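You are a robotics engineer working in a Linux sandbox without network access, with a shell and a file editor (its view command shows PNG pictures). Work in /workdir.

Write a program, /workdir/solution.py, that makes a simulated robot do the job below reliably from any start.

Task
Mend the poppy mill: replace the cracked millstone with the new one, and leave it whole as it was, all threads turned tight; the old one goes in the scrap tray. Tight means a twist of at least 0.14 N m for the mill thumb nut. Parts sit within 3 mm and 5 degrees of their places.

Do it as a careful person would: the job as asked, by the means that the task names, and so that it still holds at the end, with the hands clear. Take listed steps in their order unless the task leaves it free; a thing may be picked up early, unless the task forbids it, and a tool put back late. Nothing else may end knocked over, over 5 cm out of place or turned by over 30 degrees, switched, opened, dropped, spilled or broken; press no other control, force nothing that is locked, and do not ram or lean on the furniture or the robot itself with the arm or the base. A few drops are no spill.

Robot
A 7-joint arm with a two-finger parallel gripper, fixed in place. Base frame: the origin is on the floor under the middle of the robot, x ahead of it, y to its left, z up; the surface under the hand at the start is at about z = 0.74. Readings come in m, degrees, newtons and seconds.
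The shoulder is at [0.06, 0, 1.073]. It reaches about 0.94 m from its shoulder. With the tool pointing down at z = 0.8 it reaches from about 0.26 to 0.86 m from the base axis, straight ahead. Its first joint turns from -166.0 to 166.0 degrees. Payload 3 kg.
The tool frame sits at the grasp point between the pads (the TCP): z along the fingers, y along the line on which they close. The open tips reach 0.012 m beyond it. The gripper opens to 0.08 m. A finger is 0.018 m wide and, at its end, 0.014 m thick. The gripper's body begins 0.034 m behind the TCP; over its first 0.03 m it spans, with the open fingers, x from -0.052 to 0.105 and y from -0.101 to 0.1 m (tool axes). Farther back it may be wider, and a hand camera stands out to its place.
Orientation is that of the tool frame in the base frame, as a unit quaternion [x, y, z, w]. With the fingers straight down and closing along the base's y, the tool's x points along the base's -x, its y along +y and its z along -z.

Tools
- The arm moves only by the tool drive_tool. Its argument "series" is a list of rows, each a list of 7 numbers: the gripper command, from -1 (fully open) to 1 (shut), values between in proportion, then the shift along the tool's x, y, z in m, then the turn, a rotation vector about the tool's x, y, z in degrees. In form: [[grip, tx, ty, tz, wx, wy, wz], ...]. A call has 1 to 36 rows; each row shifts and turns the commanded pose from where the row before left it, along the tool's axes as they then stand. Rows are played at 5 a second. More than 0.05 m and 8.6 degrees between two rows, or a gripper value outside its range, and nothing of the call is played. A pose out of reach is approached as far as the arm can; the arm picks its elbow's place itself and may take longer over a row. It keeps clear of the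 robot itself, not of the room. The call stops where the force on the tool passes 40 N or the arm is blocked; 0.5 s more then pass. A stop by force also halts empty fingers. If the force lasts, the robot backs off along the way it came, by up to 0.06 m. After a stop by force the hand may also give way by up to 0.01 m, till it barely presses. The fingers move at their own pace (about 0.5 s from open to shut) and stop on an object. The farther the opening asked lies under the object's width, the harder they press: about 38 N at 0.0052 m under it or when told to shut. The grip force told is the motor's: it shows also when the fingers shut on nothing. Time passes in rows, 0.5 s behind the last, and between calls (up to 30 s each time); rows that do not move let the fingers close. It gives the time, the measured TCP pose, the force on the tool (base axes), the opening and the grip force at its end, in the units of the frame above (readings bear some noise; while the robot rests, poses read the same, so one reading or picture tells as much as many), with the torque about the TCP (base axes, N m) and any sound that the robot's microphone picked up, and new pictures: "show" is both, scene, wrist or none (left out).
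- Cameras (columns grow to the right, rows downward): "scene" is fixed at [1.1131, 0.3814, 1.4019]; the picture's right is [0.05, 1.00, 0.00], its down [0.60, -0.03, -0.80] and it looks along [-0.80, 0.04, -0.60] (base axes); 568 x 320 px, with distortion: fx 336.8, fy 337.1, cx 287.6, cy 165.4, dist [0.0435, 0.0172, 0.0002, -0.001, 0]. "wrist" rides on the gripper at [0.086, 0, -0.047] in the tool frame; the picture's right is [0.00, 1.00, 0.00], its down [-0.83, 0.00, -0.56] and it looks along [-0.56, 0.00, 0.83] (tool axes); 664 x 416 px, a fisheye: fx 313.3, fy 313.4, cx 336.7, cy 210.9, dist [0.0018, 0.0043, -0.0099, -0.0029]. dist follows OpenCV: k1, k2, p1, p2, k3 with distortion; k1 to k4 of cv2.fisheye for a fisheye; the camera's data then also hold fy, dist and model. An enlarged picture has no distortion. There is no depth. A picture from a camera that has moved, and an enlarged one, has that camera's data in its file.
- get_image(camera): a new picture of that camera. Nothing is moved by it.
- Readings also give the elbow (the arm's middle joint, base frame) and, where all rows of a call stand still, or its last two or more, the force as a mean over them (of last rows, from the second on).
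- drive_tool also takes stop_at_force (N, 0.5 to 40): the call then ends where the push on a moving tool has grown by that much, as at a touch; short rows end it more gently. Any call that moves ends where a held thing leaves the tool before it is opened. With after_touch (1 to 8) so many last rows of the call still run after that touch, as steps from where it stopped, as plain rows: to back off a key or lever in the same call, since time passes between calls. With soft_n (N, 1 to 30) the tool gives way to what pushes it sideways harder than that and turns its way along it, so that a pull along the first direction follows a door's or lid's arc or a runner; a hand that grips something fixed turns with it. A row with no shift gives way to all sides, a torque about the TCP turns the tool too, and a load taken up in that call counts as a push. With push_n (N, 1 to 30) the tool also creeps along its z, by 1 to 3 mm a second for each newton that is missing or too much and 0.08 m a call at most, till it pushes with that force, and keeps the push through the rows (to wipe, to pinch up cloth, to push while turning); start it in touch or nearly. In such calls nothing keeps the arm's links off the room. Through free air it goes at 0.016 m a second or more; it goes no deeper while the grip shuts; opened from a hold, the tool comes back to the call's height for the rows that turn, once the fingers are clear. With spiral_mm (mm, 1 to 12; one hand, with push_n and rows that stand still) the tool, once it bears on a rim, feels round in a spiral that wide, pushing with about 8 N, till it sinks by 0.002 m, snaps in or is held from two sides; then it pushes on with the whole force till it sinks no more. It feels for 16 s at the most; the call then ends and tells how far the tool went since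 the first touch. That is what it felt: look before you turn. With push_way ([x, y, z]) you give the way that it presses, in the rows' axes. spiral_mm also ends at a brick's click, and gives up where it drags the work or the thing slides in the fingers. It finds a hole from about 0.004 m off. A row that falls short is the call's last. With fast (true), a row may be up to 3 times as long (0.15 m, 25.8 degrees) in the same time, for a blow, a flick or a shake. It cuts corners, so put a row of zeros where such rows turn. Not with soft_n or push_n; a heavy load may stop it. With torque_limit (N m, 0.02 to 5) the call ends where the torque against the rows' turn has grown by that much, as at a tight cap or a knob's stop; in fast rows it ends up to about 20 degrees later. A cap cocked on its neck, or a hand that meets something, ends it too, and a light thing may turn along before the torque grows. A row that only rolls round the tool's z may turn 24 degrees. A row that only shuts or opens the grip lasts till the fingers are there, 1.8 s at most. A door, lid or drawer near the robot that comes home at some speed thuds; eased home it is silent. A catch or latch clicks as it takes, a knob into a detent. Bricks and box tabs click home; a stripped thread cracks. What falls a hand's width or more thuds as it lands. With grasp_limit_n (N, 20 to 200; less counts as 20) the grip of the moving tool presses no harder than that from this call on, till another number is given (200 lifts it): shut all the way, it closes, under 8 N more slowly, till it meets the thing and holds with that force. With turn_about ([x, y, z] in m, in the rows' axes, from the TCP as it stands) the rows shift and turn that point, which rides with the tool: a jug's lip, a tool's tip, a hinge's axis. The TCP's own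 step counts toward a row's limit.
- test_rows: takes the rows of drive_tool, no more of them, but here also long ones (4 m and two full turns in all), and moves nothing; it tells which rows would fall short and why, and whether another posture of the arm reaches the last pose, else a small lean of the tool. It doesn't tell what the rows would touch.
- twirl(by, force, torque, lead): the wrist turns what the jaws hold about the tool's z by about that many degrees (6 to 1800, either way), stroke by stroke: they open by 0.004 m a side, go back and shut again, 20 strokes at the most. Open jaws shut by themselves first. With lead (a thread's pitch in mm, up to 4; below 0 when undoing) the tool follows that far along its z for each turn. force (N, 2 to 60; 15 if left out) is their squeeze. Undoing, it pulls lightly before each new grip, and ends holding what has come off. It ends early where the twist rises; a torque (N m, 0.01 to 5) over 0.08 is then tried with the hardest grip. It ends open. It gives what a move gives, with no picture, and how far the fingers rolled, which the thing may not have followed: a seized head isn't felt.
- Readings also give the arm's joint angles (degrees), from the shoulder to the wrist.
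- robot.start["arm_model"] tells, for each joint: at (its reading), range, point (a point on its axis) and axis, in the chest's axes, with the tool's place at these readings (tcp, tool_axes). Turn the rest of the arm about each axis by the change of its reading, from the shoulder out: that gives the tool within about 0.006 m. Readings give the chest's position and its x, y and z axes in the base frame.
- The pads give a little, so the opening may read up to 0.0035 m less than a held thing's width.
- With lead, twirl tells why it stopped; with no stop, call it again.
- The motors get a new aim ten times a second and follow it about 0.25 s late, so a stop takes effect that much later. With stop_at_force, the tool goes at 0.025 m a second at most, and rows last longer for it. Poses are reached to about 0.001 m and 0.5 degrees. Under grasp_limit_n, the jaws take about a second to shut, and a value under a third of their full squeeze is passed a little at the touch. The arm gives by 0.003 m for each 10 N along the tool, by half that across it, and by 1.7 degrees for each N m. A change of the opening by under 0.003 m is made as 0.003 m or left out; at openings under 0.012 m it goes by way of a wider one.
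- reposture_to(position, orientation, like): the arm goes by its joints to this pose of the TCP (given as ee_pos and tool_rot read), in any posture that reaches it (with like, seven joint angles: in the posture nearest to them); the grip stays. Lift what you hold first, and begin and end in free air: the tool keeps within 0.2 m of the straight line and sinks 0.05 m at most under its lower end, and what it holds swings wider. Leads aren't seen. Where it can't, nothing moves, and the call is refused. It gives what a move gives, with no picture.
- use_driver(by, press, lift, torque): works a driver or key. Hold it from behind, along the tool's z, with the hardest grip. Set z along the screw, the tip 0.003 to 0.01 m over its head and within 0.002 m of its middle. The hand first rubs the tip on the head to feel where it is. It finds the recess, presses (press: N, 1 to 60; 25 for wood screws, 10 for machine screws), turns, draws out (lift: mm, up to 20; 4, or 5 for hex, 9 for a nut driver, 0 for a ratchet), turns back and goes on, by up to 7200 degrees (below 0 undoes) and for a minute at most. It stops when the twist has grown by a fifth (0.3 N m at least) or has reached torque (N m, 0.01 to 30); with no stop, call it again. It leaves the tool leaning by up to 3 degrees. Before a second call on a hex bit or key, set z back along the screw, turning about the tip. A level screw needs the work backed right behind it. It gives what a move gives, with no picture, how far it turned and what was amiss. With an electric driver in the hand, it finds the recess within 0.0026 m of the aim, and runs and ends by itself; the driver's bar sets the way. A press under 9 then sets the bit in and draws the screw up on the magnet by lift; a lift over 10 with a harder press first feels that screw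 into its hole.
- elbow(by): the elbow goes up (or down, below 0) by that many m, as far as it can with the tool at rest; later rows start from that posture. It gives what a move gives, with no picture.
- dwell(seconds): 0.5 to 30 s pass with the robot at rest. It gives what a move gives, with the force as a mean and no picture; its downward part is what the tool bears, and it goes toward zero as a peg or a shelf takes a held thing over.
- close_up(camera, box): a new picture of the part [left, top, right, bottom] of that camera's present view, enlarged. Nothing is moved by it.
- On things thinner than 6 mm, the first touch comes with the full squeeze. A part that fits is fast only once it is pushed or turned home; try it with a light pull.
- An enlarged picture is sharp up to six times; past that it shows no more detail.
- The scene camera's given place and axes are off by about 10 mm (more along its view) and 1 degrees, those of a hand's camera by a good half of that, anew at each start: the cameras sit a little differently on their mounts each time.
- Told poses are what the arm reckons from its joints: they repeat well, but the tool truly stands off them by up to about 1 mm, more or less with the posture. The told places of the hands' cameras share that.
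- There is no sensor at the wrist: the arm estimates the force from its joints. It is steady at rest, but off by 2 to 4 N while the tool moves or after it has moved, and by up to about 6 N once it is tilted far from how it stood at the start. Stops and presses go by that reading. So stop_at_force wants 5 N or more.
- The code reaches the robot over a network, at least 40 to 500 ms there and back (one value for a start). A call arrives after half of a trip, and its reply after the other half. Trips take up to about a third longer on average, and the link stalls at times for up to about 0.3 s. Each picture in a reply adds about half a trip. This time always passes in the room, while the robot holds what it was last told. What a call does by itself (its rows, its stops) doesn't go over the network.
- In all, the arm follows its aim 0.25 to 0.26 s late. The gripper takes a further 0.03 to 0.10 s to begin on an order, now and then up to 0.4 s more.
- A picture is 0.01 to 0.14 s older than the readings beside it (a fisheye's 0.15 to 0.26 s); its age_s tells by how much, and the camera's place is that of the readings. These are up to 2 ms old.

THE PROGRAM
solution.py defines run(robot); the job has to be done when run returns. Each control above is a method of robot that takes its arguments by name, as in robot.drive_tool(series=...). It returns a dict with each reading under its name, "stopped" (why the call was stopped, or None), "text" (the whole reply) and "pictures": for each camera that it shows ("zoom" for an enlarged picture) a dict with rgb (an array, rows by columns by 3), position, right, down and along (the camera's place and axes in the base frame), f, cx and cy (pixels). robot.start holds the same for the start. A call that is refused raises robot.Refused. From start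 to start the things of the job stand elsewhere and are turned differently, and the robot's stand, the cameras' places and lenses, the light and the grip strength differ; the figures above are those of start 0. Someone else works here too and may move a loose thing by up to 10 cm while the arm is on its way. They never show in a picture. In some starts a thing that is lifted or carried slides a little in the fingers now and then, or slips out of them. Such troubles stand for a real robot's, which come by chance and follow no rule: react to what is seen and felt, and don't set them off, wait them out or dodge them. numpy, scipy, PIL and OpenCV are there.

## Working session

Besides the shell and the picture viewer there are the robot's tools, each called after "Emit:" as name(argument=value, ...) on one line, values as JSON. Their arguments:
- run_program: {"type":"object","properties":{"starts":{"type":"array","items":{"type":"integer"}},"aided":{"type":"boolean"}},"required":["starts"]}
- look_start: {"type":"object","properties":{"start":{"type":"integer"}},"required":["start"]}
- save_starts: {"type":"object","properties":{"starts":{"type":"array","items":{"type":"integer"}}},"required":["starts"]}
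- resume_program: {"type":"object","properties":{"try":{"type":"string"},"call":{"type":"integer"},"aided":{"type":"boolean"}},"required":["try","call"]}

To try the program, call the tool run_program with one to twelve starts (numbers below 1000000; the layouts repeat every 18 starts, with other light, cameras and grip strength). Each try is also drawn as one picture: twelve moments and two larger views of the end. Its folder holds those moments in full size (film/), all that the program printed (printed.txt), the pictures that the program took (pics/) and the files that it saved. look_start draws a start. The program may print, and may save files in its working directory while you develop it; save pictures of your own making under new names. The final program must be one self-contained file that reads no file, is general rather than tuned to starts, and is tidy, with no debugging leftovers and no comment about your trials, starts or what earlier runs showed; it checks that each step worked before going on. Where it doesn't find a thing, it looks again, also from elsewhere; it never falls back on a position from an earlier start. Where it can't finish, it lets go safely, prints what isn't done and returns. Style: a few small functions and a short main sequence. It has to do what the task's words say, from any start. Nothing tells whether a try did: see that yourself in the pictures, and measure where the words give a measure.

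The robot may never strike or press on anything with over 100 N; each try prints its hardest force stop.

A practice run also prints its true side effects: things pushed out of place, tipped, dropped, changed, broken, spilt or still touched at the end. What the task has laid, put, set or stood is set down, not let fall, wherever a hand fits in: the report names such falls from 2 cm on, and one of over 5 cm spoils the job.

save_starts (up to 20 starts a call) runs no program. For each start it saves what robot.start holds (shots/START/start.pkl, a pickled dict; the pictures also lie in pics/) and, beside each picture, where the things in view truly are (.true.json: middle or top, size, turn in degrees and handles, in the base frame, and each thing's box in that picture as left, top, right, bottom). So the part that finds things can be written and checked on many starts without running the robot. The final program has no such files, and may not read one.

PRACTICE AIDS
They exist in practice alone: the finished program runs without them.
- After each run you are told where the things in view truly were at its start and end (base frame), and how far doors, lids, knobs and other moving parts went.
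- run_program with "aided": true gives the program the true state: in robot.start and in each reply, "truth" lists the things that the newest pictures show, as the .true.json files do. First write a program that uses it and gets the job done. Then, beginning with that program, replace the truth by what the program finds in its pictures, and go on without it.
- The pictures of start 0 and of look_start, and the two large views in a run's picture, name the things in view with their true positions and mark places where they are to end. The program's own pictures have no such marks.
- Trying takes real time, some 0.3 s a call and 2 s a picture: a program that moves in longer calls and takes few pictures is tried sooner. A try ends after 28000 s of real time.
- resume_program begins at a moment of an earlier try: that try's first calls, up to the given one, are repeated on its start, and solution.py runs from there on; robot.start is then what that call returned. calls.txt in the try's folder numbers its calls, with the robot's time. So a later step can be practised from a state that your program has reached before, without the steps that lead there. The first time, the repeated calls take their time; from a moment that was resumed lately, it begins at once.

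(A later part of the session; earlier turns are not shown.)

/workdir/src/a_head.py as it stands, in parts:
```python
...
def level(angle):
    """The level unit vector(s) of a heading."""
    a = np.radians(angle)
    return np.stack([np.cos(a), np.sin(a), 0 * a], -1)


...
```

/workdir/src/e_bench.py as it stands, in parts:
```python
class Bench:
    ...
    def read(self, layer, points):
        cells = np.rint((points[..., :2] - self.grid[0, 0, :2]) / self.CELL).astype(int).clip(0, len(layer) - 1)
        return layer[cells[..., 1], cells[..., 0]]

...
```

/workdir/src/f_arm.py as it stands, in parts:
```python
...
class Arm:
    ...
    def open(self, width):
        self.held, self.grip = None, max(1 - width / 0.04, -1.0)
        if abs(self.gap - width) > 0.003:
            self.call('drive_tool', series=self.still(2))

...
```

```bash
cd /workdir && ls && wc -l src/* && cat src/a_head.py src/b_vision.py
```

```text
base.py
body.py
body2.py
pics
runs
shots
solution.py
src
start0
tmp
   66 src/a_head.py
  127 src/b_vision.py
   91 src/c_locate.py
   98 src/d_body.py
   65 src/e_bench.py
  117 src/f_arm.py
  331 src/g_job.py
  895 total
"""Mends the poppy mill: takes it apart, swaps the millstone and puts it together again.

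Lengths are in metres and angles in degrees. A tool pose is (x, y, z, heading, lean): the hand's
camera faces the heading, and the fingers lean that way from straight down.
"""
from collections import namedtuple

import cv2
import numpy as np
from scipy import ndimage, optimize, signal
from scipy.spatial.transform import Rotation

TABLE = 0.74
UP = np.array([0.0, 0.0, 1.0])
SHOULDER = np.array([0.06, 0.0, TABLE])

# rings: the round edges seen from above, as (radius, height over the part's foot).
# seat: the foot's height over the table when the part is on the mill.
# width, hold, lean: the opening that grips it, the height of the grip and the lean of the hand.
# The tall parts are gripped aslant, so that the spindle passes between palm and camera.
Part = namedtuple('Part', 'name rings radius height seat width hold lean', defaults=(0, 0, 0, 0))
BASE = Part('mill', ((0.0688, 0.0438), (0.0657, 0.044), (0.003, 0.1612)), 0.106, 0.1612)
STONE_RINGS = ((0.0439, 0.0195), (0.0208, 0.042), (0.0048, 0.042))
OLD_STONE = Part('cracked millstone', STONE_RINGS, 0.044, 0.042, 0.054, 0.0412, 0.039, 50)
NEW_STONE = OLD_STONE._replace(name='new millstone')
CUP = Part('seed cup', ((0.0268, 0.030), (0.0242, 0.030), (0.009, 0.034), (0.0045, 0.034), (0.019, 0.003)),
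           0.027, 0.034, 0.096, 0.0528, 0.029, 50)
CRANK = Part('crank', ((0.012, 0.014), (0.0058, 0.014)), 0.012, 0.040, 0.1308, 0.0234, 0.0155, 0)
NUT = Part('thumb nut', ((0.0139, 0.016), (0.0043, 0.016)), 0.015, 0.016, 0.145, 0.0288, 0.0145, 0)
WHOLE_MILL = (OLD_STONE, CUP, CRANK, NUT)
KNOB_REACH = 0.0632
SCRAP_SIDE, TRAY_FLOOR = 0.155, 0.004
PITCH_MM, TIGHT_NM = 1.25, 0.2
CLEARLY_SEEN = 0.42
CARRY, TRAVEL = TABLE + BASE.height + 0.02, TABLE + 0.23


class Trouble(Exception):
    """A step did not work out."""


class Slipped(Trouble):
    """A part has left the fingers at this place."""

    def __init__(self, part, place):
        super().__init__(f'the {part.name} slipped out of the fingers')
        self.part, self.place = part, place


def level(angle):
    """The level unit vector(s) of a heading."""
    a = np.radians(angle)
    return np.stack([np.cos(a), np.sin(a), 0 * a], -1)


def apart(a, b):
    return np.linalg.norm(np.asarray(a)[..., :2] - np.asarray(b)[..., :2], axis=-1)


def bearing(point):
    return np.degrees(np.arctan2(point[1] - SHOULDER[1], point[0] - SHOULDER[0]))


def wrapped(angle):
    return (angle + 180) % 360 - 180


# ---------------------------------------------------------------- seeing

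class Camera:
    """The hand's camera at one moment. mount is its shift and turn (tool axes) from where it is said to be."""

    def __init__(self, data, tool, mount):
        self.data, self.tool, self.mount = data, tool, mount

    def place(self, mount=None):
        mount = self.mount if mount is None else mount
        axes = np.stack([self.data[k] for k in ('right', 'down', 'along')], 1)
        return (self.data['position'] + self.tool @ mount[:3],
                Rotation.from_rotvec(self.tool @ mount[3:]).as_matrix() @ axes)

    def pixels(self, points, mount=None):
        place, axes = self.place(mount)
        ray, lens = (points - place) @ axes, self.data
        if lens.get('model') == 'fisheye':
            off = np.hypot(ray[..., 0], ray[..., 1]) + 1e-12
            angle = np.minimum(np.arctan2(off, ray[..., 2]), 1.35)
            scale = angle * np.polyval([*lens['dist'][::-1], 1], angle ** 2) / off
        else:
            scale = 1 / np.maximum(ray[..., 2], 1e-6)
        return ray[..., :2] * scale[..., None] * [lens['f'], lens.get('fy', lens['f'])] + [lens['cx'], lens['cy']]

    def pixel_size(self, point):
        return np.linalg.norm(point - self.place()[0]) / self.data['f']


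class View(Camera):
    """A picture of the hand's camera, in logarithmic brightness, with its slopes."""

    def __init__(self, data, tool, mount):
        super().__init__(data, tool, mount)
        self.image = np.log(data['rgb'].astype(np.float32) + 25)
        smooth = cv2.GaussianBlur(self.image, (0, 0), 1.1)
        self.slopes = [cv2.Sobel(smooth, -1, *order) / 8 for order in ((1, 0), (0, 1))]
        self.grain = max(float(np.median(np.linalg.norm(np.dstack(self.slopes), axis=2))), 0.002)


def sample(image, pixels):
    """The image at a grid of pixels; NaN outside it."""
    return cv2.remap(image, pixels.astype(np.float32), None, cv2.INTER_LINEAR, borderValue=(np.nan,) * 3)


def grid_round(centre, reach, cell):
    steps = np.arange(-int(reach / cell), int(reach / cell) + 1) * cell
    x, y = np.meshgrid(steps, steps)
    return centre + np.stack([x, y, 0 * x], -1)


def ring_map(view, rings, centre, reach, cell):
    """A level grid round centre, and how well the rings show with their foot in each cell (0 to 1)."""
    image = cv2.GaussianBlur(view.image, (0, 0), max(0.5 * cell / view.pixel_size(centre), 0.3))
    total = 0
    for radius, height in rings:
        rim = int(radius / cell) + 3
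        x, y = np.meshgrid(*[np.arange(-rim, rim + 1)] * 2)
        band = np.exp(-0.5 * (np.hypot(x, y) - radius / cell) ** 2)
        grid = grid_round(centre + height * UP, (int(reach / cell) + rim + 0.5) * cell, cell)
        flat = cv2.GaussianBlur(sample(image, view.pixels(grid)), (0, 0), 0.8)
        slope = np.nan_to_num(cv2.Sobel(flat, -1, 1, 0)) + 1j * np.nan_to_num(cv2.Sobel(flat, -1, 0, 1))
        directions = (slope ** 2).sum(2) / ((abs(slope) ** 2).sum(2) + 0.06)
        match = signal.fftconvolve(directions, band * np.exp(-2j * np.arctan2(y, x)) / band.sum(), 'valid')
        total = total + np.sqrt(radius) * match.real
    return grid_round(centre, reach, cell), total / sum(np.sqrt(radius) for radius, _ in rings)


def peaks(grid, score, count):
    tops = np.argwhere((score == ndimage.maximum_filter(score, 11)) & np.isfinite(score))
    return [grid[i, j] for i, j in sorted(tops.tolist(), key=lambda k: -score[k[0], k[1]])[:count]]


def outline(rings):
    """Points along the rings, and the direction of the edge at each."""
    points, ways = [], []
    for radius, height in rings:
        angles = np.linspace(0, 360, int(400 * np.sqrt(radius)), endpoint=False)
        points.append(radius * level(angles) + height * UP)
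        ways.append(level(angles + 90))
    return np.vstack(points), np.vstack(ways)


def edges_near(view, points, ways, width, mount=None):
    """For each model point: the clearest edge within width across it, its normal, and if there is one."""
    pixels = view.pixels(points, mount)
    along = view.pixels(points + 1e-4 * ways, mount) - pixels
    normal = along[:, ::-1] * [1, -1] / (np.linalg.norm(along, axis=1, keepdims=True) + 1e-12)
    steps = np.linspace(-1, 1, 41) * max(width / view.pixel_size(points.mean(0)), 2.5)
    probes = pixels[:, None] + normal[:, None] * steps[:, None]
    dx, dy = (np.nan_to_num(sample(slope, probes)) for slope in view.slopes)
    nx, ny = normal[:, :1, None], normal[:, 1:, None]
    across, aslant = np.linalg.norm(dx * nx + dy * ny, axis=2), np.linalg.norm(dx * ny - dy * nx, axis=2)
    crest = (across > np.roll(across, 1, 1)) & (across >= np.roll(across, -1, 1)) & (across > 3 * aslant)
    crest[:, [0, -1]] = False
    best = (crest * across * np.exp(-1.5 * (steps / steps[-1]) ** 2)).argmax(1)
    rows = np.arange(len(points))
    return probes[rows, best], normal, crest[rows, best] & (across[rows, best] > 2.5 * view.grain)


def fit_edges(views, model, guess, spread, widths=(0.0012, 0.0006, 0.0004)):
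    """Moves the guess until the model's edges lie on those in the pictures.

    model(values) gives points, ways and a camera mount; spread is how far each value may be off.
    Returns the values and the share of the points that met an edge.
    """
    guess, spread = np.array(guess, float), np.array(spread, float)
    values, free = guess.copy(), spread > 0

    def misses(found):
        points, _, mount = model(values)
        return np.concatenate([((view.pixels(points[ok], mount) - at[ok]) * normal[ok]).sum(1)
                               for view, (at, normal, ok) in zip(views, found)])

    def residuals(shift, found):
        values[free] = guess[free] + shift * spread[free]
        miss = misses(found)
        return np.concatenate([miss / (1 + miss ** 2) ** 0.4, 2 * shift])

    for width in widths:
        points, ways, mount = model(values)
        found = [edges_near(view, points, ways, width, mount) for view in views]
        shift = optimize.least_squares(residuals, (values - guess)[free] / spread[free], args=(found,), max_nfev=15).x
        values[free] = guess[free] + shift * spread[free]
    return values, np.sum(abs(misses(found)) < 1.5) / (len(points) * len(views))
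```

```bash
cd /workdir && cat src/c_locate.py src/d_body.py src/e_bench.py
```

```text
Sighting = namedtuple('Sighting', 'foot axis share')


def rings_of(stack):
    """The rings of the mill with these parts on it, less those that another part covers."""
    rings = list(BASE.rings)
    for part in stack:
        above = [other for other in stack if other.seat > part.seat]
        rings += [(r, part.seat + h) for r, h in part.rings
                  if all(r > other.radius + 0.002 for other in above) and (h > 0.01 or not above)]
    return rings


def locate(view, rings, centre, reach, rise=0.001, tilt=0.5):
    """Sights a thing whose foot is within reach of centre and rise of its height, and upright within tilt."""
    cell = max(1.5 * view.pixel_size(centre), max(rings)[0] / 50, reach / 50, 0.0005)
    count = int(rise / (3 * cell) + 0.5)
    maps = [ring_map(view, rings, centre + 3 * cell * k * UP, reach, cell) for k in range(-count, count + 1)]
    points, ways = outline(rings)
    middle = points.mean(0)

    def model(values):
        turn = Rotation.from_rotvec([*values[3:], 0], degrees=True)
        return turn.apply(points - middle) + middle + values[:3], turn.apply(ways), view.mount

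    guess = peaks(*max(maps, key=lambda pair: pair[1].max()), 1)[0]
    values, share = fit_edges([view], model, [*guess, 0, 0], [0.003, 0.003, min(rise, 0.003), tilt, tilt])
    axis = Rotation.from_rotvec([*values[3:], 0], degrees=True).apply(UP)
    return Sighting(values[:3] + middle - middle[2] * axis, axis, share)


def calibrate(views, rings, guess):
    """The mill's foot and the camera's mount, from views of the mill from several sides."""
    seen = [locate(view, rings, guess, 0.03, 0.02, 1).foot for view in views]
    terms = np.vstack([np.hstack([np.eye(3), -view.tool]) for view in views] + [[[0, 0, 1, 0, 0, 0]]])
    start = np.linalg.lstsq(terms, np.append(np.concatenate(seen), TABLE), rcond=None)[0]
    points, ways = outline(rings)
    values, share = fit_edges(views, lambda v: (points + v[:3], ways, v[3:]), [*start, 0, 0, 0],
                              [0.005] * 6 + [0.02] * 3, (0.003, 0.002, 0.0012, 0.0006, 0.0004))
    if share < 0.5:
        raise Trouble('the views of the mill do not agree')
    return values[:3], values[3:]


def crank_heading(views, foot, headings):
    """The way that the crank's dark arm points from its hub: the darkest of these headings, refined."""
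    arm = np.array([(x, y, 0.005) for x in np.linspace(0.017, 0.05, 25) for y in (-0.006, 0.006)])
    inside = foot + np.stack([turn.apply(arm * [1, 0.7, 1]) for turn in Rotation.from_rotvec(np.outer(headings, UP), True)])
    shade = np.hstack([sample(view.image, view.pixels(inside))[..., 0] for view in views])
    darkest = headings[np.nan_to_num(shade, nan=np.nanmedian(shade)).mean(1).argmin()]
    knob, round_knob = outline([(0.0079, CRANK.height)])
    points = np.vstack([arm, knob + [KNOB_REACH, 0, 0]])
    ways = np.vstack([np.tile([1, 0, 0], (len(arm), 1)), round_knob])

    def model(values):
        turn = Rotation.from_euler('ZY', values, degrees=True)
        return foot + turn.apply(points), turn.apply(ways), views[0].mount

    fits = [fit_edges(views, model, [darkest + off, droop], [3, 2], (0.002, 0.001, 0.0005))
            for off in (-3, 0, 3) for droop in (0, 3, 6)]
    values, share = max(fits, key=lambda fit: fit[1])
    if share < 0.25:
        raise Trouble('the arm of the crank is not seen')
    return values[0]


def colours(view, grid, wood):
    """Where on a level grid the picture shows anything at all, wood, the scrap tray's red, or grey and black."""
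    tint = cv2.GaussianBlur(sample(view.image, view.pixels(grid)), (0, 0), 1.0) - wood
    red, yellow, light = tint[..., 0] - tint[..., 1], tint[..., 1] - tint[..., 2], tint[..., 1]
    wooden = (abs(red - yellow) < 0.075) & (abs(red + yellow) < 0.12) & (abs(light) < 0.5)
    return np.isfinite(light), wooden, red > 0.33, ((red + yellow < -0.15) | (light < -0.6)) & (red <= 0.33)


def find_scrap_tray(views, wood, near, reach):
    """The middle of the red tray's floor, or None; what hides a part of the tray counts neither way."""
    cell, rim = 0.004, 34
    grid = grid_round(np.array([*near[:2], TABLE + 0.018]), (int(reach / cell) + rim + 0.5) * cell, cell)
    _, wooden, red, _ = np.any([colours(view, grid, wood) for view in views], 0)
    x, y = np.meshgrid(*[np.arange(-rim, rim + 1) * cell] * 2)
    best, middle = 0.0, None
    for c, s, _ in level(np.arange(0, 90, 6.0)):
        out = np.maximum(abs(c * x + s * y), abs(c * y - s * x)) - SCRAP_SIDE / 2
        match = signal.fftconvolve(red - 0.3 * wooden, (out < 0) - 1.0 * ((out >= 0) & (out < 0.02)), 'valid')
        if match.max() > best:
            best, middle = match.max(), peaks(grid[rim:-rim, rim:-rim], match, 1)[0]
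    if middle is None or red[apart(grid, middle) < 0.11].sum() < 0.15 * (SCRAP_SIDE / cell) ** 2:
        return None
    return np.array([*middle[:2], TABLE + TRAY_FLOOR])


# ---------------------------------------------------------------- planning

def tool_axes(pose):
    """The tool's axes, as columns, for one pose or many."""
    angles = np.asarray(pose, float)[..., 3:] * [1, -1]
    return Rotation.from_euler('ZY', angles, degrees=True).as_matrix() * [1, -1, -1]


def steps_between(a, b, stride):
    """Poses evenly spaced from a (left out) to b, at most stride and 8 degrees apart."""
    way = b - a
    count = max(np.linalg.norm(way[..., :3], axis=-1).max() / stride, np.linalg.norm(way[..., 3:], axis=-1).max() / 8, 1)
    count = int(np.ceil(count))
    return [a + way * (k + 1) / count for k in range(count)]


def turned(matrices, vectors):
    return (matrices @ vectors[..., None])[..., 0]


class Body:
    """The arm's joints and its bulk, as balls, to try out many routes before one is driven."""

    HAND = [(0, y, z, 0.025) for y in (-0.08, -0.04, 0, 0.04, 0.08) for z in (-0.058, -0.085)] + [
        (-0.034, 0, -0.065, 0.022), (0.09, 0, -0.06, 0.03), (0, -0.04, -0.005, 0.012), (0, 0.04, -0.005, 0.012)]

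    def __init__(self, start):
        model, chest = start['arm_model'], np.array(start['chest position'])
        self.zero, self.limits = np.radians(model['at']), np.radians(model['range']).T
        self.points, self.tcp = model['point'] + chest, model['tcp'] + chest
        self.axes = model['axis'] / np.linalg.norm(model['axis'], axis=1, keepdims=True)
        self.tool = Rotation.from_matrix(np.transpose(model['tool_axes'])).as_matrix()
        wrist, along, side = self.points[5], self.axes[4], self.axes[5]
        balls = [(6, self.tcp + self.tool @ ball[:3], ball[3]) for ball in self.HAND]
        balls += [(6, self.tcp - back * self.tool[:, 2], 0.052) for back in (0.13, 0.17, 0.21, 0.25)]
        balls += [(4, wrist + out * side - back * along, radius) for out, back, radius in (
            (0, 0, 0.055), (0.075, 0, 0.058), (0.085, 0.08, 0.04), (0.05, 0.16, 0.05), (0, 0.22, 0.06), (0, 0.3, 0.065))]
        balls.append((3, self.points[3], 0.1))
        self.links, self.centres, self.radii = (np.array(column) for column in zip(*balls))
        self.of_hand = np.arange(len(balls)) < len(self.HAND)

    def motions(self, joints):
        """How each link is turned and shifted from where it stood at the start."""
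        turn, shift, turns, shifts = np.eye(3), np.zeros(3), [], []
        for angle, point, axis in zip((joints - self.zero).T, self.points, self.axes):
            step = Rotation.from_rotvec(np.outer(angle, axis)).as_matrix()
            shift, turn = shift + turned(turn, point - step @ point), turn @ step
            turns.append(turn)
            shifts.append(shift)
        return np.stack(turns, 1), np.stack(shifts, 1)

    def follow(self, joints, poses):
        """The joints after the least change that brings the tool to the poses, the miss and the balls."""
        goal = tool_axes(poses)
        for last in (False, False, True):
            turns, shifts = self.motions(joints)
            tcp = turns[:, 6] @ self.tcp + shifts[:, 6]
            twist = Rotation.from_matrix(goal @ (turns[:, 6] @ self.tool).transpose(0, 2, 1)).as_rotvec()
            miss = np.hstack([poses[:, :3] - tcp, 0.3 * twist])
            if last:
                return joints, np.linalg.norm(miss, axis=1), turned(turns[:, self.links], self.centres) + shifts[:, self.links]
            axes = turned(turns, self.axes)
            rates = np.concatenate([np.cross(axes, tcp[:, None] - turned(turns, self.points) - shifts), 0.3 * axes], 2)
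            weights = np.linalg.solve(rates.transpose(0, 2, 1) @ rates + 1e-4 * np.eye(6), miss[..., None])
            joints = np.clip(joints + (rates @ weights)[..., 0], *self.limits)

    def gaps(self, balls, tcp, bench):
        """The room that each ball has to each post, to the table and to the walls."""
        posts = bench.posts()
        aside = np.maximum(apart(balls[:, :, None], posts) - posts[:, 2], 0)
        to_posts = np.hypot(aside, np.maximum(balls[..., 2:] - posts[:, 3], 0))
        worked_on = apart(tcp[:, None], posts) < 0.02
        to_posts[self.of_hand[:, None] & worked_on[:, None]] = 1
        to_posts[:, self.links < 6, 0] = 1
        high = balls[..., 2] - TABLE
        to_walls = bench.read(bench.to_walls, balls) + 0.4 * high * self.of_hand
        return np.dstack([to_posts, high + 0.04 * self.of_hand, to_walls]) - self.radii[:, None]

    def costs(self, joints, routes, bench):
        """How near each route (a row of poses) comes to joint stops and to things; infinite where it meets them."""
        joints = np.tile(np.radians(joints), (len(routes), 1))
        room, gap, jerk, miss = np.pi, 1.0, 0.0, 0.0
        for leg in range(routes.shape[1] - 1):
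            for poses in steps_between(routes[:, leg], routes[:, leg + 1], 0.03):
                before = joints
                joints, off, balls = self.follow(joints, poses)
                room = np.minimum(room, np.minimum(joints - self.limits[0], self.limits[1] - joints))
                gap = np.minimum(gap, self.gaps(balls, poses, bench))
                jerk, miss = np.maximum(jerk, abs(joints - before).max(1)), np.maximum(miss, off)

        def short(value, wanted):
            return np.maximum(1 - value / wanted, 0) ** 2

        cost = 2 * short(np.degrees(room), 20).sum(1) + 2 * short(gap, 0.04).sum((1, 2))
        cost += np.maximum(np.degrees(jerk) / 12 - 1, 0) ** 2 + abs(np.diff(routes[..., 3])).sum(1) / 1500
        return np.where((miss < 0.006) & (gap[..., :-1].min((1, 2)) > 0), cost, np.inf)


class Bench:
    """What is known of the table and of the things on it."""

    CELL = 0.005

    def __init__(self, mill, views):
        self.mill, self.stack = mill, list(WHOLE_MILL)
        self.feet = {part: mill + part.seat * UP for part in self.stack}
        self.scrap = self.knob = None
        self.grid = grid_round(mill, 0.7, self.CELL)
        round_mill = abs(apart(self.grid, mill) - 0.13) < 0.02
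        woods = [np.nanmedian(sample(view.image, view.pixels(self.grid))[round_mill], 0) for view in views]
        self.wood = np.median(woods, 0)
        seen, wooden, red, grey = np.sum([colours(view, self.grid, wood) for view, wood in zip(views, woods)], 0)
        covered = ndimage.binary_closing((red + grey == seen) & (seen > 0), iterations=4)
        free = self.table_top(wooden >= np.maximum(seen - 1, 1)) & ~covered & (seen > 0)
        self.room = ndimage.distance_transform_edt(free) * self.CELL
        walls = covered & (red == 0) & (apart(self.grid, SHOULDER) > 0.4) & (apart(self.grid, mill) > 0.115)
        walls = ndimage.binary_opening(walls, iterations=7)
        patches, count = ndimage.label(walls)
        large = np.bincount(patches.ravel(), minlength=count + 1) * self.CELL ** 2 > 0.03
        self.to_walls = ndimage.distance_transform_edt(~(walls & large[patches])) * self.CELL

    @staticmethod
    def table_top(wooden):
        """The convex hull of the largest stretch of wood."""
        wooden = ndimage.binary_opening(ndimage.median_filter(wooden, 5), iterations=3)
        patches = ndimage.label(ndimage.binary_closing(wooden, iterations=3))[0]
        largest = patches == np.bincount(patches.ravel())[1:].argmax() + 1
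        hull = cv2.convexHull(np.argwhere(largest)[:, ::-1].astype(np.int32))
        return cv2.fillConvexPoly(np.zeros(wooden.shape, np.uint8), hull, 1) > 0

    def read(self, layer, points):
        cells = np.rint((points[..., :2] - self.grid[0, 0, :2]) / self.CELL).astype(int).clip(0, len(layer) - 1)
        return layer[cells[..., 1], cells[..., 0]]

    def move_mill(self, foot):
        self.mill = np.array([*foot[:2], self.mill[2]])
        for part in self.stack:
            self.feet[part] = np.array([*foot[:2], self.feet[part][2]])

    def posts(self):
        """Upright cylinders (x, y, radius, top) round the robot's own column and round each thing."""
        things = [(SHOULDER, 0.11, 0.4), (self.mill, BASE.radius, 0.03), (self.mill, 0.069, 0.054),
                  (self.mill, 0.005, BASE.height), (self.scrap, 0.11, 0.018)]
        things += [(foot, part.radius, part.height) for part, foot in self.feet.items()]
        if CRANK in self.feet:
            things.append((self.feet[CRANK] + KNOB_REACH * level(self.knob), 0.011, CRANK.height))
        return np.array([(*foot[:2], radius, foot[2] + height) for foot, radius, height in things])

    def crowding(self, points):
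        """How poor a place each point is to leave a part at: 0 amid free table, infinite off it."""
        posts = self.posts()
        to_posts = apart(points[..., None, :], posts) - np.maximum(posts[:, 2], 0.04)
        room = np.minimum(self.read(self.room, points), to_posts.min(-1))
        cost = 6 * np.maximum(1 - room / 0.1, 0) ** 2 + 3 * np.maximum(1 - self.read(self.to_walls, points) / 0.2, 0)
        return np.where(room > 0.03, cost, np.inf)

    def free_spots(self, reach):
        """Some free places near the mill, about this far from the shoulder, and a cost for each."""
        def cost(points):
            return self.crowding(points) + 2 * apart(points, self.mill) + 20 * (apart(points, SHOULDER) - reach) ** 2
        return [(spot, cost(spot)) for spot in peaks(self.grid, -cost(self.grid), 4)]
```

```bash
cd /workdir && cat src/f_arm.py src/g_job.py
```

```text
# ---------------------------------------------------------------- moving

def at_height(pose, z):
    return np.array([*pose[:2], z, *pose[3:]])


class Arm:
    """Drives the arm, keeps its last readings and takes pictures."""

    def __init__(self, robot):
        self.robot, self.body = robot, Body(robot.start)
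        self.grip, self.held, self.mount = -1.0, None, np.zeros(6)
        self.note(robot.start, 0)
        lens = robot.start['pictures']['wrist']
        self.lens = {**lens, **{k: self.tool.T @ lens[k] for k in ('right', 'down', 'along')},
                     'position': self.tool.T @ (lens['position'] - self.pose[:3])}

    def note(self, reply, near_heading):
        """Takes over the readings of a reply and returns why the call was stopped, if it was."""
        self.tool = Rotation.from_quat(reply['tool_rot']).as_matrix()
        heading = np.degrees(np.arctan2(self.tool[0, 1], -self.tool[1, 1]))
        lean = np.degrees(np.arctan2(self.tool[:, 2] @ level(heading), -self.tool[2, 2]))
        self.pose = np.array([*reply['ee_pos'], near_heading + wrapped(heading - near_heading), lean])
        self.joints, self.gap = reply['joint angles'], reply['finger_gap']
        return reply.get('stopped') or ''

    def call(self, control, **arguments):
        return self.note(getattr(self.robot, control)(**arguments), self.pose[3])

    def still(self, count):
        return [[self.grip, 0, 0, 0, 0, 0, 0]] * count

    def drive(self, goal, stride=0.04, **limits):
        """One straight move; returns why it was stopped, if it was."""
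        rows, place, axes = [], self.pose[:3], self.tool
        for pose in steps_between(self.pose, goal, stride):
            turn = Rotation.from_matrix(axes.T @ tool_axes(pose)).as_rotvec(degrees=True)
            rows.append([self.grip, *(axes.T @ (pose[:3] - place)).tolist(), *turn.tolist()])
            place, axes = pose[:3], tool_axes(pose)
        rows += self.still(2)
        for first in range(0, len(rows), 36):
            stopped = self.note(self.robot.drive_tool(series=rows[first:first + 36], **limits), goal[3])
            self.check_hold()
            if stopped:
                break
        return stopped

    def check_hold(self):
        if self.held and self.gap < self.held.width - 0.004:
            part, self.held = self.held, None
            raise Slipped(part, self.pose[:3])

    def go(self, *goals):
        """Moves through free air."""
        for goal in goals:
            if np.linalg.norm(goal[:3] - self.pose[:3]) > 0.003 or abs(goal - self.pose).max() > 1:
                stopped = self.drive(goal, 0.025 if self.held else 0.04)
                if np.linalg.norm(goal[:3] - self.pose[:3]) > 0.01 or abs(goal - self.pose).max() > 4:
                    raise Trouble(f'the arm did not get there ({stopped})')

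    def settle(self, goal):
        """Takes out what is left of the way to a pose."""
        for _ in range(4):
            if apart(goal, self.pose) < 0.0003 and abs(goal[2] - self.pose[2]) < 0.001 and abs(goal - self.pose).max() < 0.5:
                break
            self.drive(goal, 0.01)

    def feel(self, goal, force):
        """Moves slowly till it touches something; tells whether it did."""
        return bool(self.drive(goal, 0.004, stop_at_force=force))

    def search_hole(self):
        """Presses down and feels round till what is held sinks over the spindle."""
        self.call('drive_tool', series=self.still(5), push_n=10, push_way=(-self.tool[2]).tolist(), spiral_mm=4)
        self.check_hold()

    def open(self, width):
        self.held, self.grip = None, max(1 - width / 0.04, -1.0)
        if abs(self.gap - width) > 0.003:
            self.call('drive_tool', series=self.still(2))

    def shut(self, part):
        self.grip = 1.0
        self.call('drive_tool', series=self.still(2))
        if abs(self.gap - part.width) > 0.003:
            raise Trouble(f'the fingers did not close on the {part.name}')
        self.held = part

    def picture(self):
        return View(self.robot.get_image(camera='wrist')['pictures']['wrist'], self.tool, self.mount)

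    def close_up(self, point, reach):
        """An enlarged picture of what lies within reach of a point."""
        camera, point = Camera(self.lens, np.eye(3), self.mount), self.tool.T @ (point - self.pose[:3])
        size = np.array(self.lens['rgb'].shape[1::-1]) - 1
        half = int(np.clip(reach / camera.pixel_size(point), 56, size.min() // 2))
        middle = np.clip(camera.pixels(point), half, size - half).astype(int)
        reply = self.robot.close_up(camera='wrist', box=[*(middle - half).tolist(), *(middle + half).tolist()])
        return View(reply['pictures']['zoom'], self.tool, self.mount)

    def sight(self, rings, near, reach=0.012, rise=0.001, tilt=0.5):
        """A sighting of these rings in a close-up round a place, or None."""
        middle = np.mean([height for _, height in rings if _ > max(rings)[0] / 3])
        view = self.close_up(near + middle * UP, 1.25 * max(rings)[0] + reach + 0.004)
        seen = locate(view, rings, near, reach, rise, tilt)
        return seen if seen.share > CLEARLY_SEEN else None

    def scan(self, rings, near, reach, rise=0.001, tilt=0.5):
        """Sightings of these rings at the likeliest places of the whole picture."""
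        view = self.picture()
        cell = np.clip(max(rings)[0] / 12, 0.0015, 0.003)
        for spot in peaks(*ring_map(view, rings, near, reach, cell), 4):
            seen = self.sight(rings, spot, 0.015, rise, tilt)
            if seen:
                yield seen


# ---------------------------------------------------------------- the job

def grip_pose(part, foot, heading):
    return np.array([*(foot + part.hold * UP), heading, part.lean])


def lookout(direction, reach):
    """A pose high over the table, from which the hand's camera sees much of it."""
    return np.array([*(SHOULDER + reach * level(direction))[:2], TABLE + 0.48, direction + 180, 15])


class Job:
    def __init__(self, robot):
        self.arm, self.bench, self.knob_home = Arm(robot), None, None
        self.in_hand = None

    # -- finding things

    def go_round(self, pose):
        """Goes to a pose in free air, turning the wrist the way that its joint allows."""
        here = self.arm.pose
        turns = np.round((here[3] - bearing(here) - 225) / 360) - np.round((pose[3] - bearing(pose) - 225) / 360)
        self.arm.go(pose + [0, 0, 0, 360 * turns, 0])

    def find_mill(self):
        start = bearing(self.arm.pose)
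        for aside, reach in ((0, 0.4), (0, 0.5), (-35, 0.35), (35, 0.35), (-70, 0.35), (70, 0.35)):
            self.go_round(lookout(start + aside, reach))
            below = np.array([*self.arm.pose[:2], TABLE])
            for seen in self.arm.scan(rings_of(WHOLE_MILL), below, 0.7, rise=0.015, tilt=1.5):
                return seen.foot
        raise Trouble('the mill is not found')

    def lookouts(self, mill):
        """Goes to the lookouts beside and before the mill, one after the other."""
        first = 24 if bearing(self.arm.pose) > bearing(mill) else -24
        for aside in (first, -first, 0):
            self.go_round(lookout(bearing(mill) + aside, min(apart(mill, SHOULDER) - 0.14, 0.6)))
            yield

    def survey(self):
        """Finds the mill, learns how the camera sits, and maps the table."""
        arm = self.arm
        arm.open(0.08)
        mill = self.find_mill()
        overviews = [arm.picture() for _ in self.lookouts(mill)]
        mill, views = self.find_mill(), []
        for turn, lean, height in ((180, 0, 0.26), (100, 0, 0.21), (200, 0, 0.21), (290, 0, 0.21), (290, 45, 0.23)):
            self.go_round(np.array([*mill[:2], TABLE + height, bearing(mill) + turn, lean]))
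            arm.call('dwell', seconds=0.5)
            views.append(arm.close_up(np.array([*mill[:2], TABLE + 0.08]), 0.095))
        mill, arm.mount[:] = calibrate(views, rings_of(WHOLE_MILL), mill)
        bench = Bench(mill, overviews)
        bench.knob = self.knob_home = crank_heading(views, bench.feet[CRANK], np.arange(0, 360, 2.0))
        bench.scrap = find_scrap_tray(overviews, bench.wood, mill, 0.65)
        if bench.scrap is None:
            raise Trouble('the scrap tray is not found')
        grid, score = ring_map(overviews[-1], NEW_STONE.rings[:2], mill + TRAY_FLOOR * UP, 0.65, 0.003)
        bench.feet[NEW_STONE] = peaks(grid, score * (apart(grid, mill) > 0.1), 1)[0]
        self.bench = bench

    def see_mill(self, without=None):
        """Looks where the mill stands now; tells whether it was seen."""
        bench, rings = self.bench, rings_of([part for part in self.bench.stack if part is not without])
        seen = self.arm.sight(rings, bench.mill) or next(self.arm.scan(rings, bench.mill, 0.15), None)
        if seen:
            bench.move_mill(seen.foot)
        return bool(seen)

    def see_part(self, part, reach):
        """Looks for a part at its last place and within reach of it; tells whether it was seen."""
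        arm, bench = self.arm, self.bench
        if part in bench.stack:
            seen = self.see_mill(without=part) and arm.sight(part.rings, bench.feet[part], 0.004, 0.012, 4)
            if seen:
                bench.feet[part] = np.array([*bench.mill[:2], seen.foot[2]])
        else:
            near = np.array([*bench.feet[part][:2], TABLE + TRAY_FLOOR / 2])
            seen = arm.sight(part.rings, near, rise=0.003) or next(
                (seen for seen in arm.scan(part.rings, near, reach, 0.003) if not self.taken(seen.foot, part)), None)
            if seen:
                bench.feet[part] = seen.foot
        if seen and part is CRANK:
            foot = bench.feet[CRANK]
            headings = bench.knob + np.arange(-20, 21, 2.0) * (1 if part in bench.stack else 9)
            bench.knob = crank_heading([arm.close_up(foot + 0.02 * UP, 0.085)], foot, headings)
        return bool(seen)

    def taken(self, foot, part):
        """Whether another part is known to lie there."""
        return any(apart(foot, place) < 0.03 for other, place in self.bench.feet.items() if other is not part)

    def search(self, part):
        """Looks for a part from farther off."""
        self.rest()
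        if not self.see_part(part, 0.3) and not any(self.see_part(part, 0.7) for _ in self.lookouts(self.bench.mill)):
            raise Trouble(f'the {part.name} is not found')

    def see_held(self, part):
        """Measures how the part sits in the fingers: its foot and its axis, in the tool's axes."""
        arm = self.arm
        seen = arm.sight(part.rings, arm.pose[:3] - part.hold * UP, 0.01, 0.008, 4)
        if not seen:
            raise Trouble(f'the {part.name} is not seen in the fingers')
        self.in_hand = arm.tool.T @ (seen.foot - arm.pose[:3]), arm.tool.T @ seen.axis

    # -- choosing routes

    def ranked(self, options):
        """The routes of the options (cost, poses) that can be driven from here, the best first."""
        routes = np.array([[self.arm.pose, *poses] for _, poses in options])
        costs = self.arm.body.costs(self.arm.joints, routes, self.bench) + [cost for cost, _ in options]
        if not np.isfinite(costs).any():
            raise Trouble('the arm has no free way there')
        return [routes[k, 1:] for k in np.argsort(costs) if np.isfinite(costs[k])]

    def ways_to_part(self, part):
        """Options of up, across, hovering, gripping and lifting."""
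        here, foot = self.arm.pose, self.bench.feet[part]
        if part is CRANK:
            best, offs = self.bench.knob + 180, np.arange(-24, 25, 8)
        elif part is NUT and part in self.bench.stack:
            best, offs = bearing(foot) + 150, np.arange(-40, 41, 20)
        else:
            best, offs = here[3], np.arange(-180, 180, 12)
        hover = CARRY + part.hold if part in self.bench.stack else foot[2] + part.hold + 0.06
        options = []
        for off in offs:
            for heading in here[3] + wrapped(best + off - here[3]) + np.array([-360, 0, 360]):
                if abs(heading - here[3]) < 330:
                    grip = grip_pose(part, foot, heading)
                    poses = [at_height(here, max(here[2], TRAVEL)), at_height(grip, TRAVEL), at_height(grip, hover),
                             grip, at_height(grip, CARRY + part.hold)]
                    options.append((abs(off) / 30 * (part is CRANK), poses))
        return options

    def ways_to_goal(self, part, goal, heading, knob):
        """Options of a halt to look from, hovering and setting down, for a part held at this heading."""
        bench, turns, asides = self.bench, np.arange(-160, 161, 20), [None]
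        if goal == 'table':
            spots = bench.free_spots(0.58 if part.lean else 0.48)
        elif goal == 'scrap':
            spots = [(bench.scrap - short * level(bearing(bench.scrap)), 50 * short) for short in (0, 0.018)]
        else:
            spots = [(bench.mill + part.seat * UP, 0)]
            if part is CRANK:
                turns = wrapped(self.knob_home - knob) + np.array([-360, 0, 360])
            elif part.lean:
                asides = [-65, 65]
        options = []
        for spot, cost in spots:
            for turn in turns:
                down, extra = grip_pose(part, spot, heading + turn), 0
                if part is CRANK and goal == 'table':
                    extra = bench.crowding(spot + KNOB_REACH * level(knob + turn)) / 2
                elif part is NUT and goal == 'mill':
                    extra = (wrapped(down[3] - bearing(spot) - 290) / 90) ** 2
                over = at_height(down, CARRY + part.hold)
                for aside in asides:
                    halt = over if aside is None else over - [*(0.14 * level(down[3] + aside)), 0, 0]
                    options.append((cost + extra, [halt, over, down]))
        return options

    def rest(self):
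        """Goes up, and over the mill with the hand upright and the elbow high."""
        arm, mill = self.arm, self.bench.mill
        spot = SHOULDER + min(apart(mill, SHOULDER), 0.6) * level(bearing(mill))
        up = at_height(arm.pose, max(arm.pose[2], TRAVEL))
        options = [(0, [up, np.array([*spot[:2], TABLE + 0.28, arm.pose[3] + turn, 0])]) for turn in range(-180, 181, 20)]
        arm.go(*self.ranked(options)[0])
        if abs(arm.joints[2]) > 10:
            arm.call('elbow', by=0.2)

    # -- handling parts

    def reach_for(self, part, goal):
        """Brings the open fingers round the part, at a heading that also suits its goal."""
        arm, bench = self.arm, self.bench
        for _ in range(4):
            route = self.ranked([(cost, [*way, *poses]) for way in self.ranked(self.ways_to_part(part))[:6]
                                 for cost, poses in self.ways_to_goal(part, goal, way[-1][3], bench.knob)])[0]
            arm.open(part.width + 0.022)
            arm.go(*route[:3])
            knob = bench.knob
            if not self.see_part(part, 0.16):
                self.search(part)
            elif apart(bench.feet[part], route[3]) < 0.015 and abs(wrapped(bench.knob - knob)) < 6:
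                grip = grip_pose(part, bench.feet[part], route[3][3])
                arm.settle(at_height(grip, route[2][2]))
                if arm.feel(grip, 10) and arm.pose[2] > grip[2] + 0.003:
                    raise Trouble(f'the fingers met something above the {part.name}')
                return arm.settle(grip)
        raise Trouble(f'the {part.name} is not where it was seen')

    def unscrew(self):
        for _ in range(6):
            if 'come off' in self.arm.call('twirl', by=-900, force=20, lead=-PITCH_MM):
                return
            self.arm.call('elbow', by=0.2)
        raise Trouble('the thumb nut does not come off')

    def pick(self, part, goal):
        arm, bench = self.arm, self.bench
        self.reach_for(part, goal)
        arm.shut(part)
        self.knob_in_hand = bench.knob - arm.pose[3]
        up = at_height(arm.pose, CARRY + part.hold)
        del bench.feet[part]
        if part in bench.stack:
            if part is NUT:
                self.unscrew()
                arm.shut(part)
            bench.stack.remove(part)
            up[3] = arm.pose[3]
            if arm.feel(up, 20):
                raise Trouble(f'the {part.name} sticks on the spindle')
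        arm.go(up)

    def pose_for_held(self, foot, heading):
        """The pose at which the held part stands upright with its foot there."""
        offset, axis = self.in_hand
        pose = np.array([0, 0, 0, heading, np.degrees(np.arctan2(axis[0], -axis[2]))])
        pose[:3] = foot - tool_axes(pose) @ offset
        return pose

    def held_foot(self):
        return self.arm.pose[:3] + self.arm.tool @ self.in_hand[0]

    def carry(self, part, goal):
        """Brings the held part to the halt before its goal; returns the rest of the route."""
        arm = self.arm
        route = self.ranked(self.ways_to_goal(part, goal, arm.pose[3], arm.pose[3] + self.knob_in_hand))[0]
        arm.go(route[0])
        return route[1:]

    def let_go(self, part):
        """Opens the fingers and rises till the part can be seen."""
        arm, bench = self.arm, self.bench
        bench.feet[part] = self.held_foot()
        if part is CRANK:
            bench.knob = arm.pose[3] + self.knob_in_hand
        arm.open(part.width + 0.022)
        up = at_height(arm.pose, CARRY + part.hold if part in bench.stack else arm.pose[2] + 0.06)
        if arm.feel(up, 15):
            raise Trouble(f'the hand is caught on the {part.name}')

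    def set_down(self, part, goal):
        """Stands the held part on a free spot of the table, or in the scrap tray."""
        arm, bench = self.arm, self.bench
        for _ in range(3):
            over, down = self.carry(part, goal)
            arm.go(at_height(down, down[2] + 0.055))
            if goal == 'table':
                break
            was, bench.scrap = bench.scrap, self.see_scrap()
            if apart(was, bench.scrap) < 0.015:
                break
            arm.go(over)
        self.see_held(part)
        foot = down[:3] - part.hold * UP
        pose = self.pose_for_held(foot, down[3])
        arm.settle(at_height(pose, arm.pose[2]))
        for force in (6, 9):
            arm.feel(at_height(pose, pose[2] - 0.01), force)
            if self.held_foot()[2] < foot[2] + 0.004:
                break
        else:
            raise Trouble(f'the {part.name} met something on its way down')
        self.let_go(part)
        if not self.see_part(part, 0.16):
            raise Trouble(f'the {part.name} is not seen where it was set down')

    def see_scrap(self):
        middle = find_scrap_tray([self.arm.picture()], self.bench.wood, self.bench.scrap, 0.14)
        if middle is None:
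            raise Trouble('the scrap tray is not seen')
        return middle

    def put_on(self, part):
        """Threads the held part on the spindle and guides it down to its seat, the nut to its thread."""
        arm, bench = self.arm, self.bench
        over, _ = self.carry(part, 'mill')
        if not self.see_mill():
            raise Trouble('the mill is not seen')
        arm.go(np.array([*bench.mill[:2], *over[2:]]))
        self.see_held(part)
        tip = bench.mill + BASE.height * UP
        seat = tip[2] - 0.004 if part is NUT else bench.mill[2] + part.seat
        arm.settle(self.pose_for_held(tip + 0.003 * UP, over[3]))
        for force in (8, 12, 16):
            arm.feel(at_height(arm.pose, arm.pose[2] + seat - 0.006 - self.held_foot()[2]), force)
            if self.held_foot()[2] < seat + 0.002:
                break
            arm.search_hole()
        if abs(self.held_foot()[2] - seat) > 0.004:
            raise Trouble(f'the {part.name} does not go on the spindle')
        bench.stack.append(part)
        if part is NUT:
            self.screw_on()
        self.let_go(part)
        if not self.see_part(part, 0) or abs(bench.feet[part][2] - bench.mill[2] - part.seat) > 0.002:
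            raise Trouble(f'the {part.name} is not on its seat')

    def screw_on(self):
        self.arm.held = None
        for _ in range(6):
            if self.arm.call('twirl', by=900, force=20, lead=PITCH_MM, torque=TIGHT_NM):
                return
            self.arm.call('elbow', by=0.2)
        raise Trouble('the thumb nut does not come tight')

    def transfer(self, part, goal):
        self.rest()
        self.pick(part, goal)
        if goal == 'mill':
            self.put_on(part)
        else:
            self.set_down(part, goal)


STEPS = ((NUT, 'table'), (CRANK, 'table'), (CUP, 'table'), (OLD_STONE, 'scrap'),
         (NEW_STONE, 'mill'), (CUP, 'mill'), (CRANK, 'mill'), (NUT, 'mill'))


def run(robot):
    job = Job(robot)
    job.survey()
    for part, goal in STEPS:
        job.transfer(part, goal)
    job.rest()
```

```bash
cd /workdir && cat > src/z_dev.py <<'EOF'


# ================================================================ DEV ONLY
import time as _time, traceback as _tb, pickle as _pk
_LOG = open('log.txt', 'w')
_N = [0]
_TRUTH = {}


def _log(*a):
    _LOG.write(' '.join(str(x) for x in a) + '\n'); _LOG.flush()


def _f(v, n=4):
    return np.round(np.asarray(v, float), n).tolist()


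class _Proxy:
    def __init__(self, robot):
        self._r, self.start, self.Refused = robot, robot.start, robot.Refused

    def __getattr__(self, name):
        fn = getattr(self._r, name)

        def call(**kw):
            _N[0] += 1
            brief = {k: (len(v) if k == 'series' else (_f(v, 2) if isinstance(v, list) else v)) for k, v in kw.items()}
            try:
                r = fn(**kw)
            except Exception as e:
                _log(f'#{_N[0]} {name} {brief} RAISED {e}')
                raise
            if 'ee_pos' in r and name not in ('get_image', 'close_up'):
                t = Rotation.from_quat(r['tool_rot']).as_matrix()
                h = np.degrees(np.arctan2(t[0, 1], -t[1, 1]))
                l = np.degrees(np.arctan2(t[:, 2] @ level(h), -t[2, 2]))
                _log(f"#{_N[0]} t{r.get('clock')} {name} {brief} p{_f(r['ee_pos'])} h{h:.1f} l{l:.1f} gap{r['finger_gap']} F{_f(r['wrist_force'],1)} T{_f(r['wrist_torque'],2)} q{_f(r['joint angles'],0)}", ('STOP ' + r['stopped']) if r.get('stopped') else '')
                if name == 'twirl' or 'spiral_mm' in kw or 'sound' in r or 'torque_limit' in kw:
                    _log('   TEXT', r['text'].split('clock')[0][:600].replace('\n', ' | '), r.get('sound', ''))
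            else:
                _log(f'#{_N[0]} {name} {brief}')
            if r.get('truth'):
                _TRUTH['now'] = r['truth']
            return r
        return call


def _wrap(owner, name, show):
    fn = owner[name] if isinstance(owner, dict) else getattr(owner, name)

    def wrapped_fn(*a, **k):
        t0 = _time.process_time()
        try:
            out = fn(*a, **k)
        except Exception as e:
            _log(f'  !! {name} raised {type(e).__name__}: {e}')
            raise
        s = show(out, *a, **k)
        if s:
            _log(f'  -- {name} {s} [{_time.process_time() - t0:.1f}s]')
        return out
    if isinstance(owner, dict):
        owner[name] = wrapped_fn
    else:
        setattr(owner, name, wrapped_fn)


def _enter(owner, name):
    fn = getattr(owner, name)

    def wrapped_fn(self, *a, **k):
        _log(f'>> {name}', *[getattr(x, 'name', x) for x in a])
        return fn(self, *a, **k)
    setattr(owner, name, wrapped_fn)


_wrap(globals(), 'locate', lambda o, view, rings, centre, reach, *a, **k: f'n{len(rings)} r{max(rings)[0]} near{_f(centre)} reach{reach} -> {_f(o.foot)} ax{_f(np.degrees(o.axis[:2]),1)} share {o.share:.2f}')
_wrap(globals(), 'calibrate', lambda o, *a: f'{_f(o[0])} mount {_f(o[1])}')
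_wrap(globals(), 'crank_heading', lambda o, *a: f'{o}')
_wrap(globals(), 'find_scrap_tray', lambda o, *a: f'{None if o is None else _f(o)}')
for _m in DEV_ENTER:
    if hasattr(Job, _m):
        _enter(Job, _m)
_run = run


def run(robot):
    try:
        _run(_Proxy(robot))
    except Exception:
        _log(_tb.format_exc())
        print('EXC', _tb.format_exc().strip().splitlines()[-1])
    _log('END')
EOF
cat > build.sh <<'EOF'
#!/bin/bash
# usage: build.sh dev|final
cd /workdir
cat src/a_head.py src/b_vision.py src/c_locate.py src/d_body.py src/e_bench.py src/f_arm.py src/g_job.py > tmp/core.py
if [ "$1" = final ]; then cp tmp/core.py solution.py; else
( cat tmp/core.py; echo; echo "DEV_ENTER = 'survey transfer rest pick reach_for search put_on set_down let_go screw_on unscrew carry see_held recover check_mill'.split()"; cat src/z_dev.py; [ -n "$2" ] && cat "$2" ) > solution.py; fi
python -c "import ast;ast.parse(open('/workdir/solution.py').read())" && wc -l solution.py
EOF
chmod +x build.sh && ./build.sh dev; ls runs | tail -5
```

```text
990 solution.py
007_start6
007_start7
007_start8
007_start9
008_start0
```

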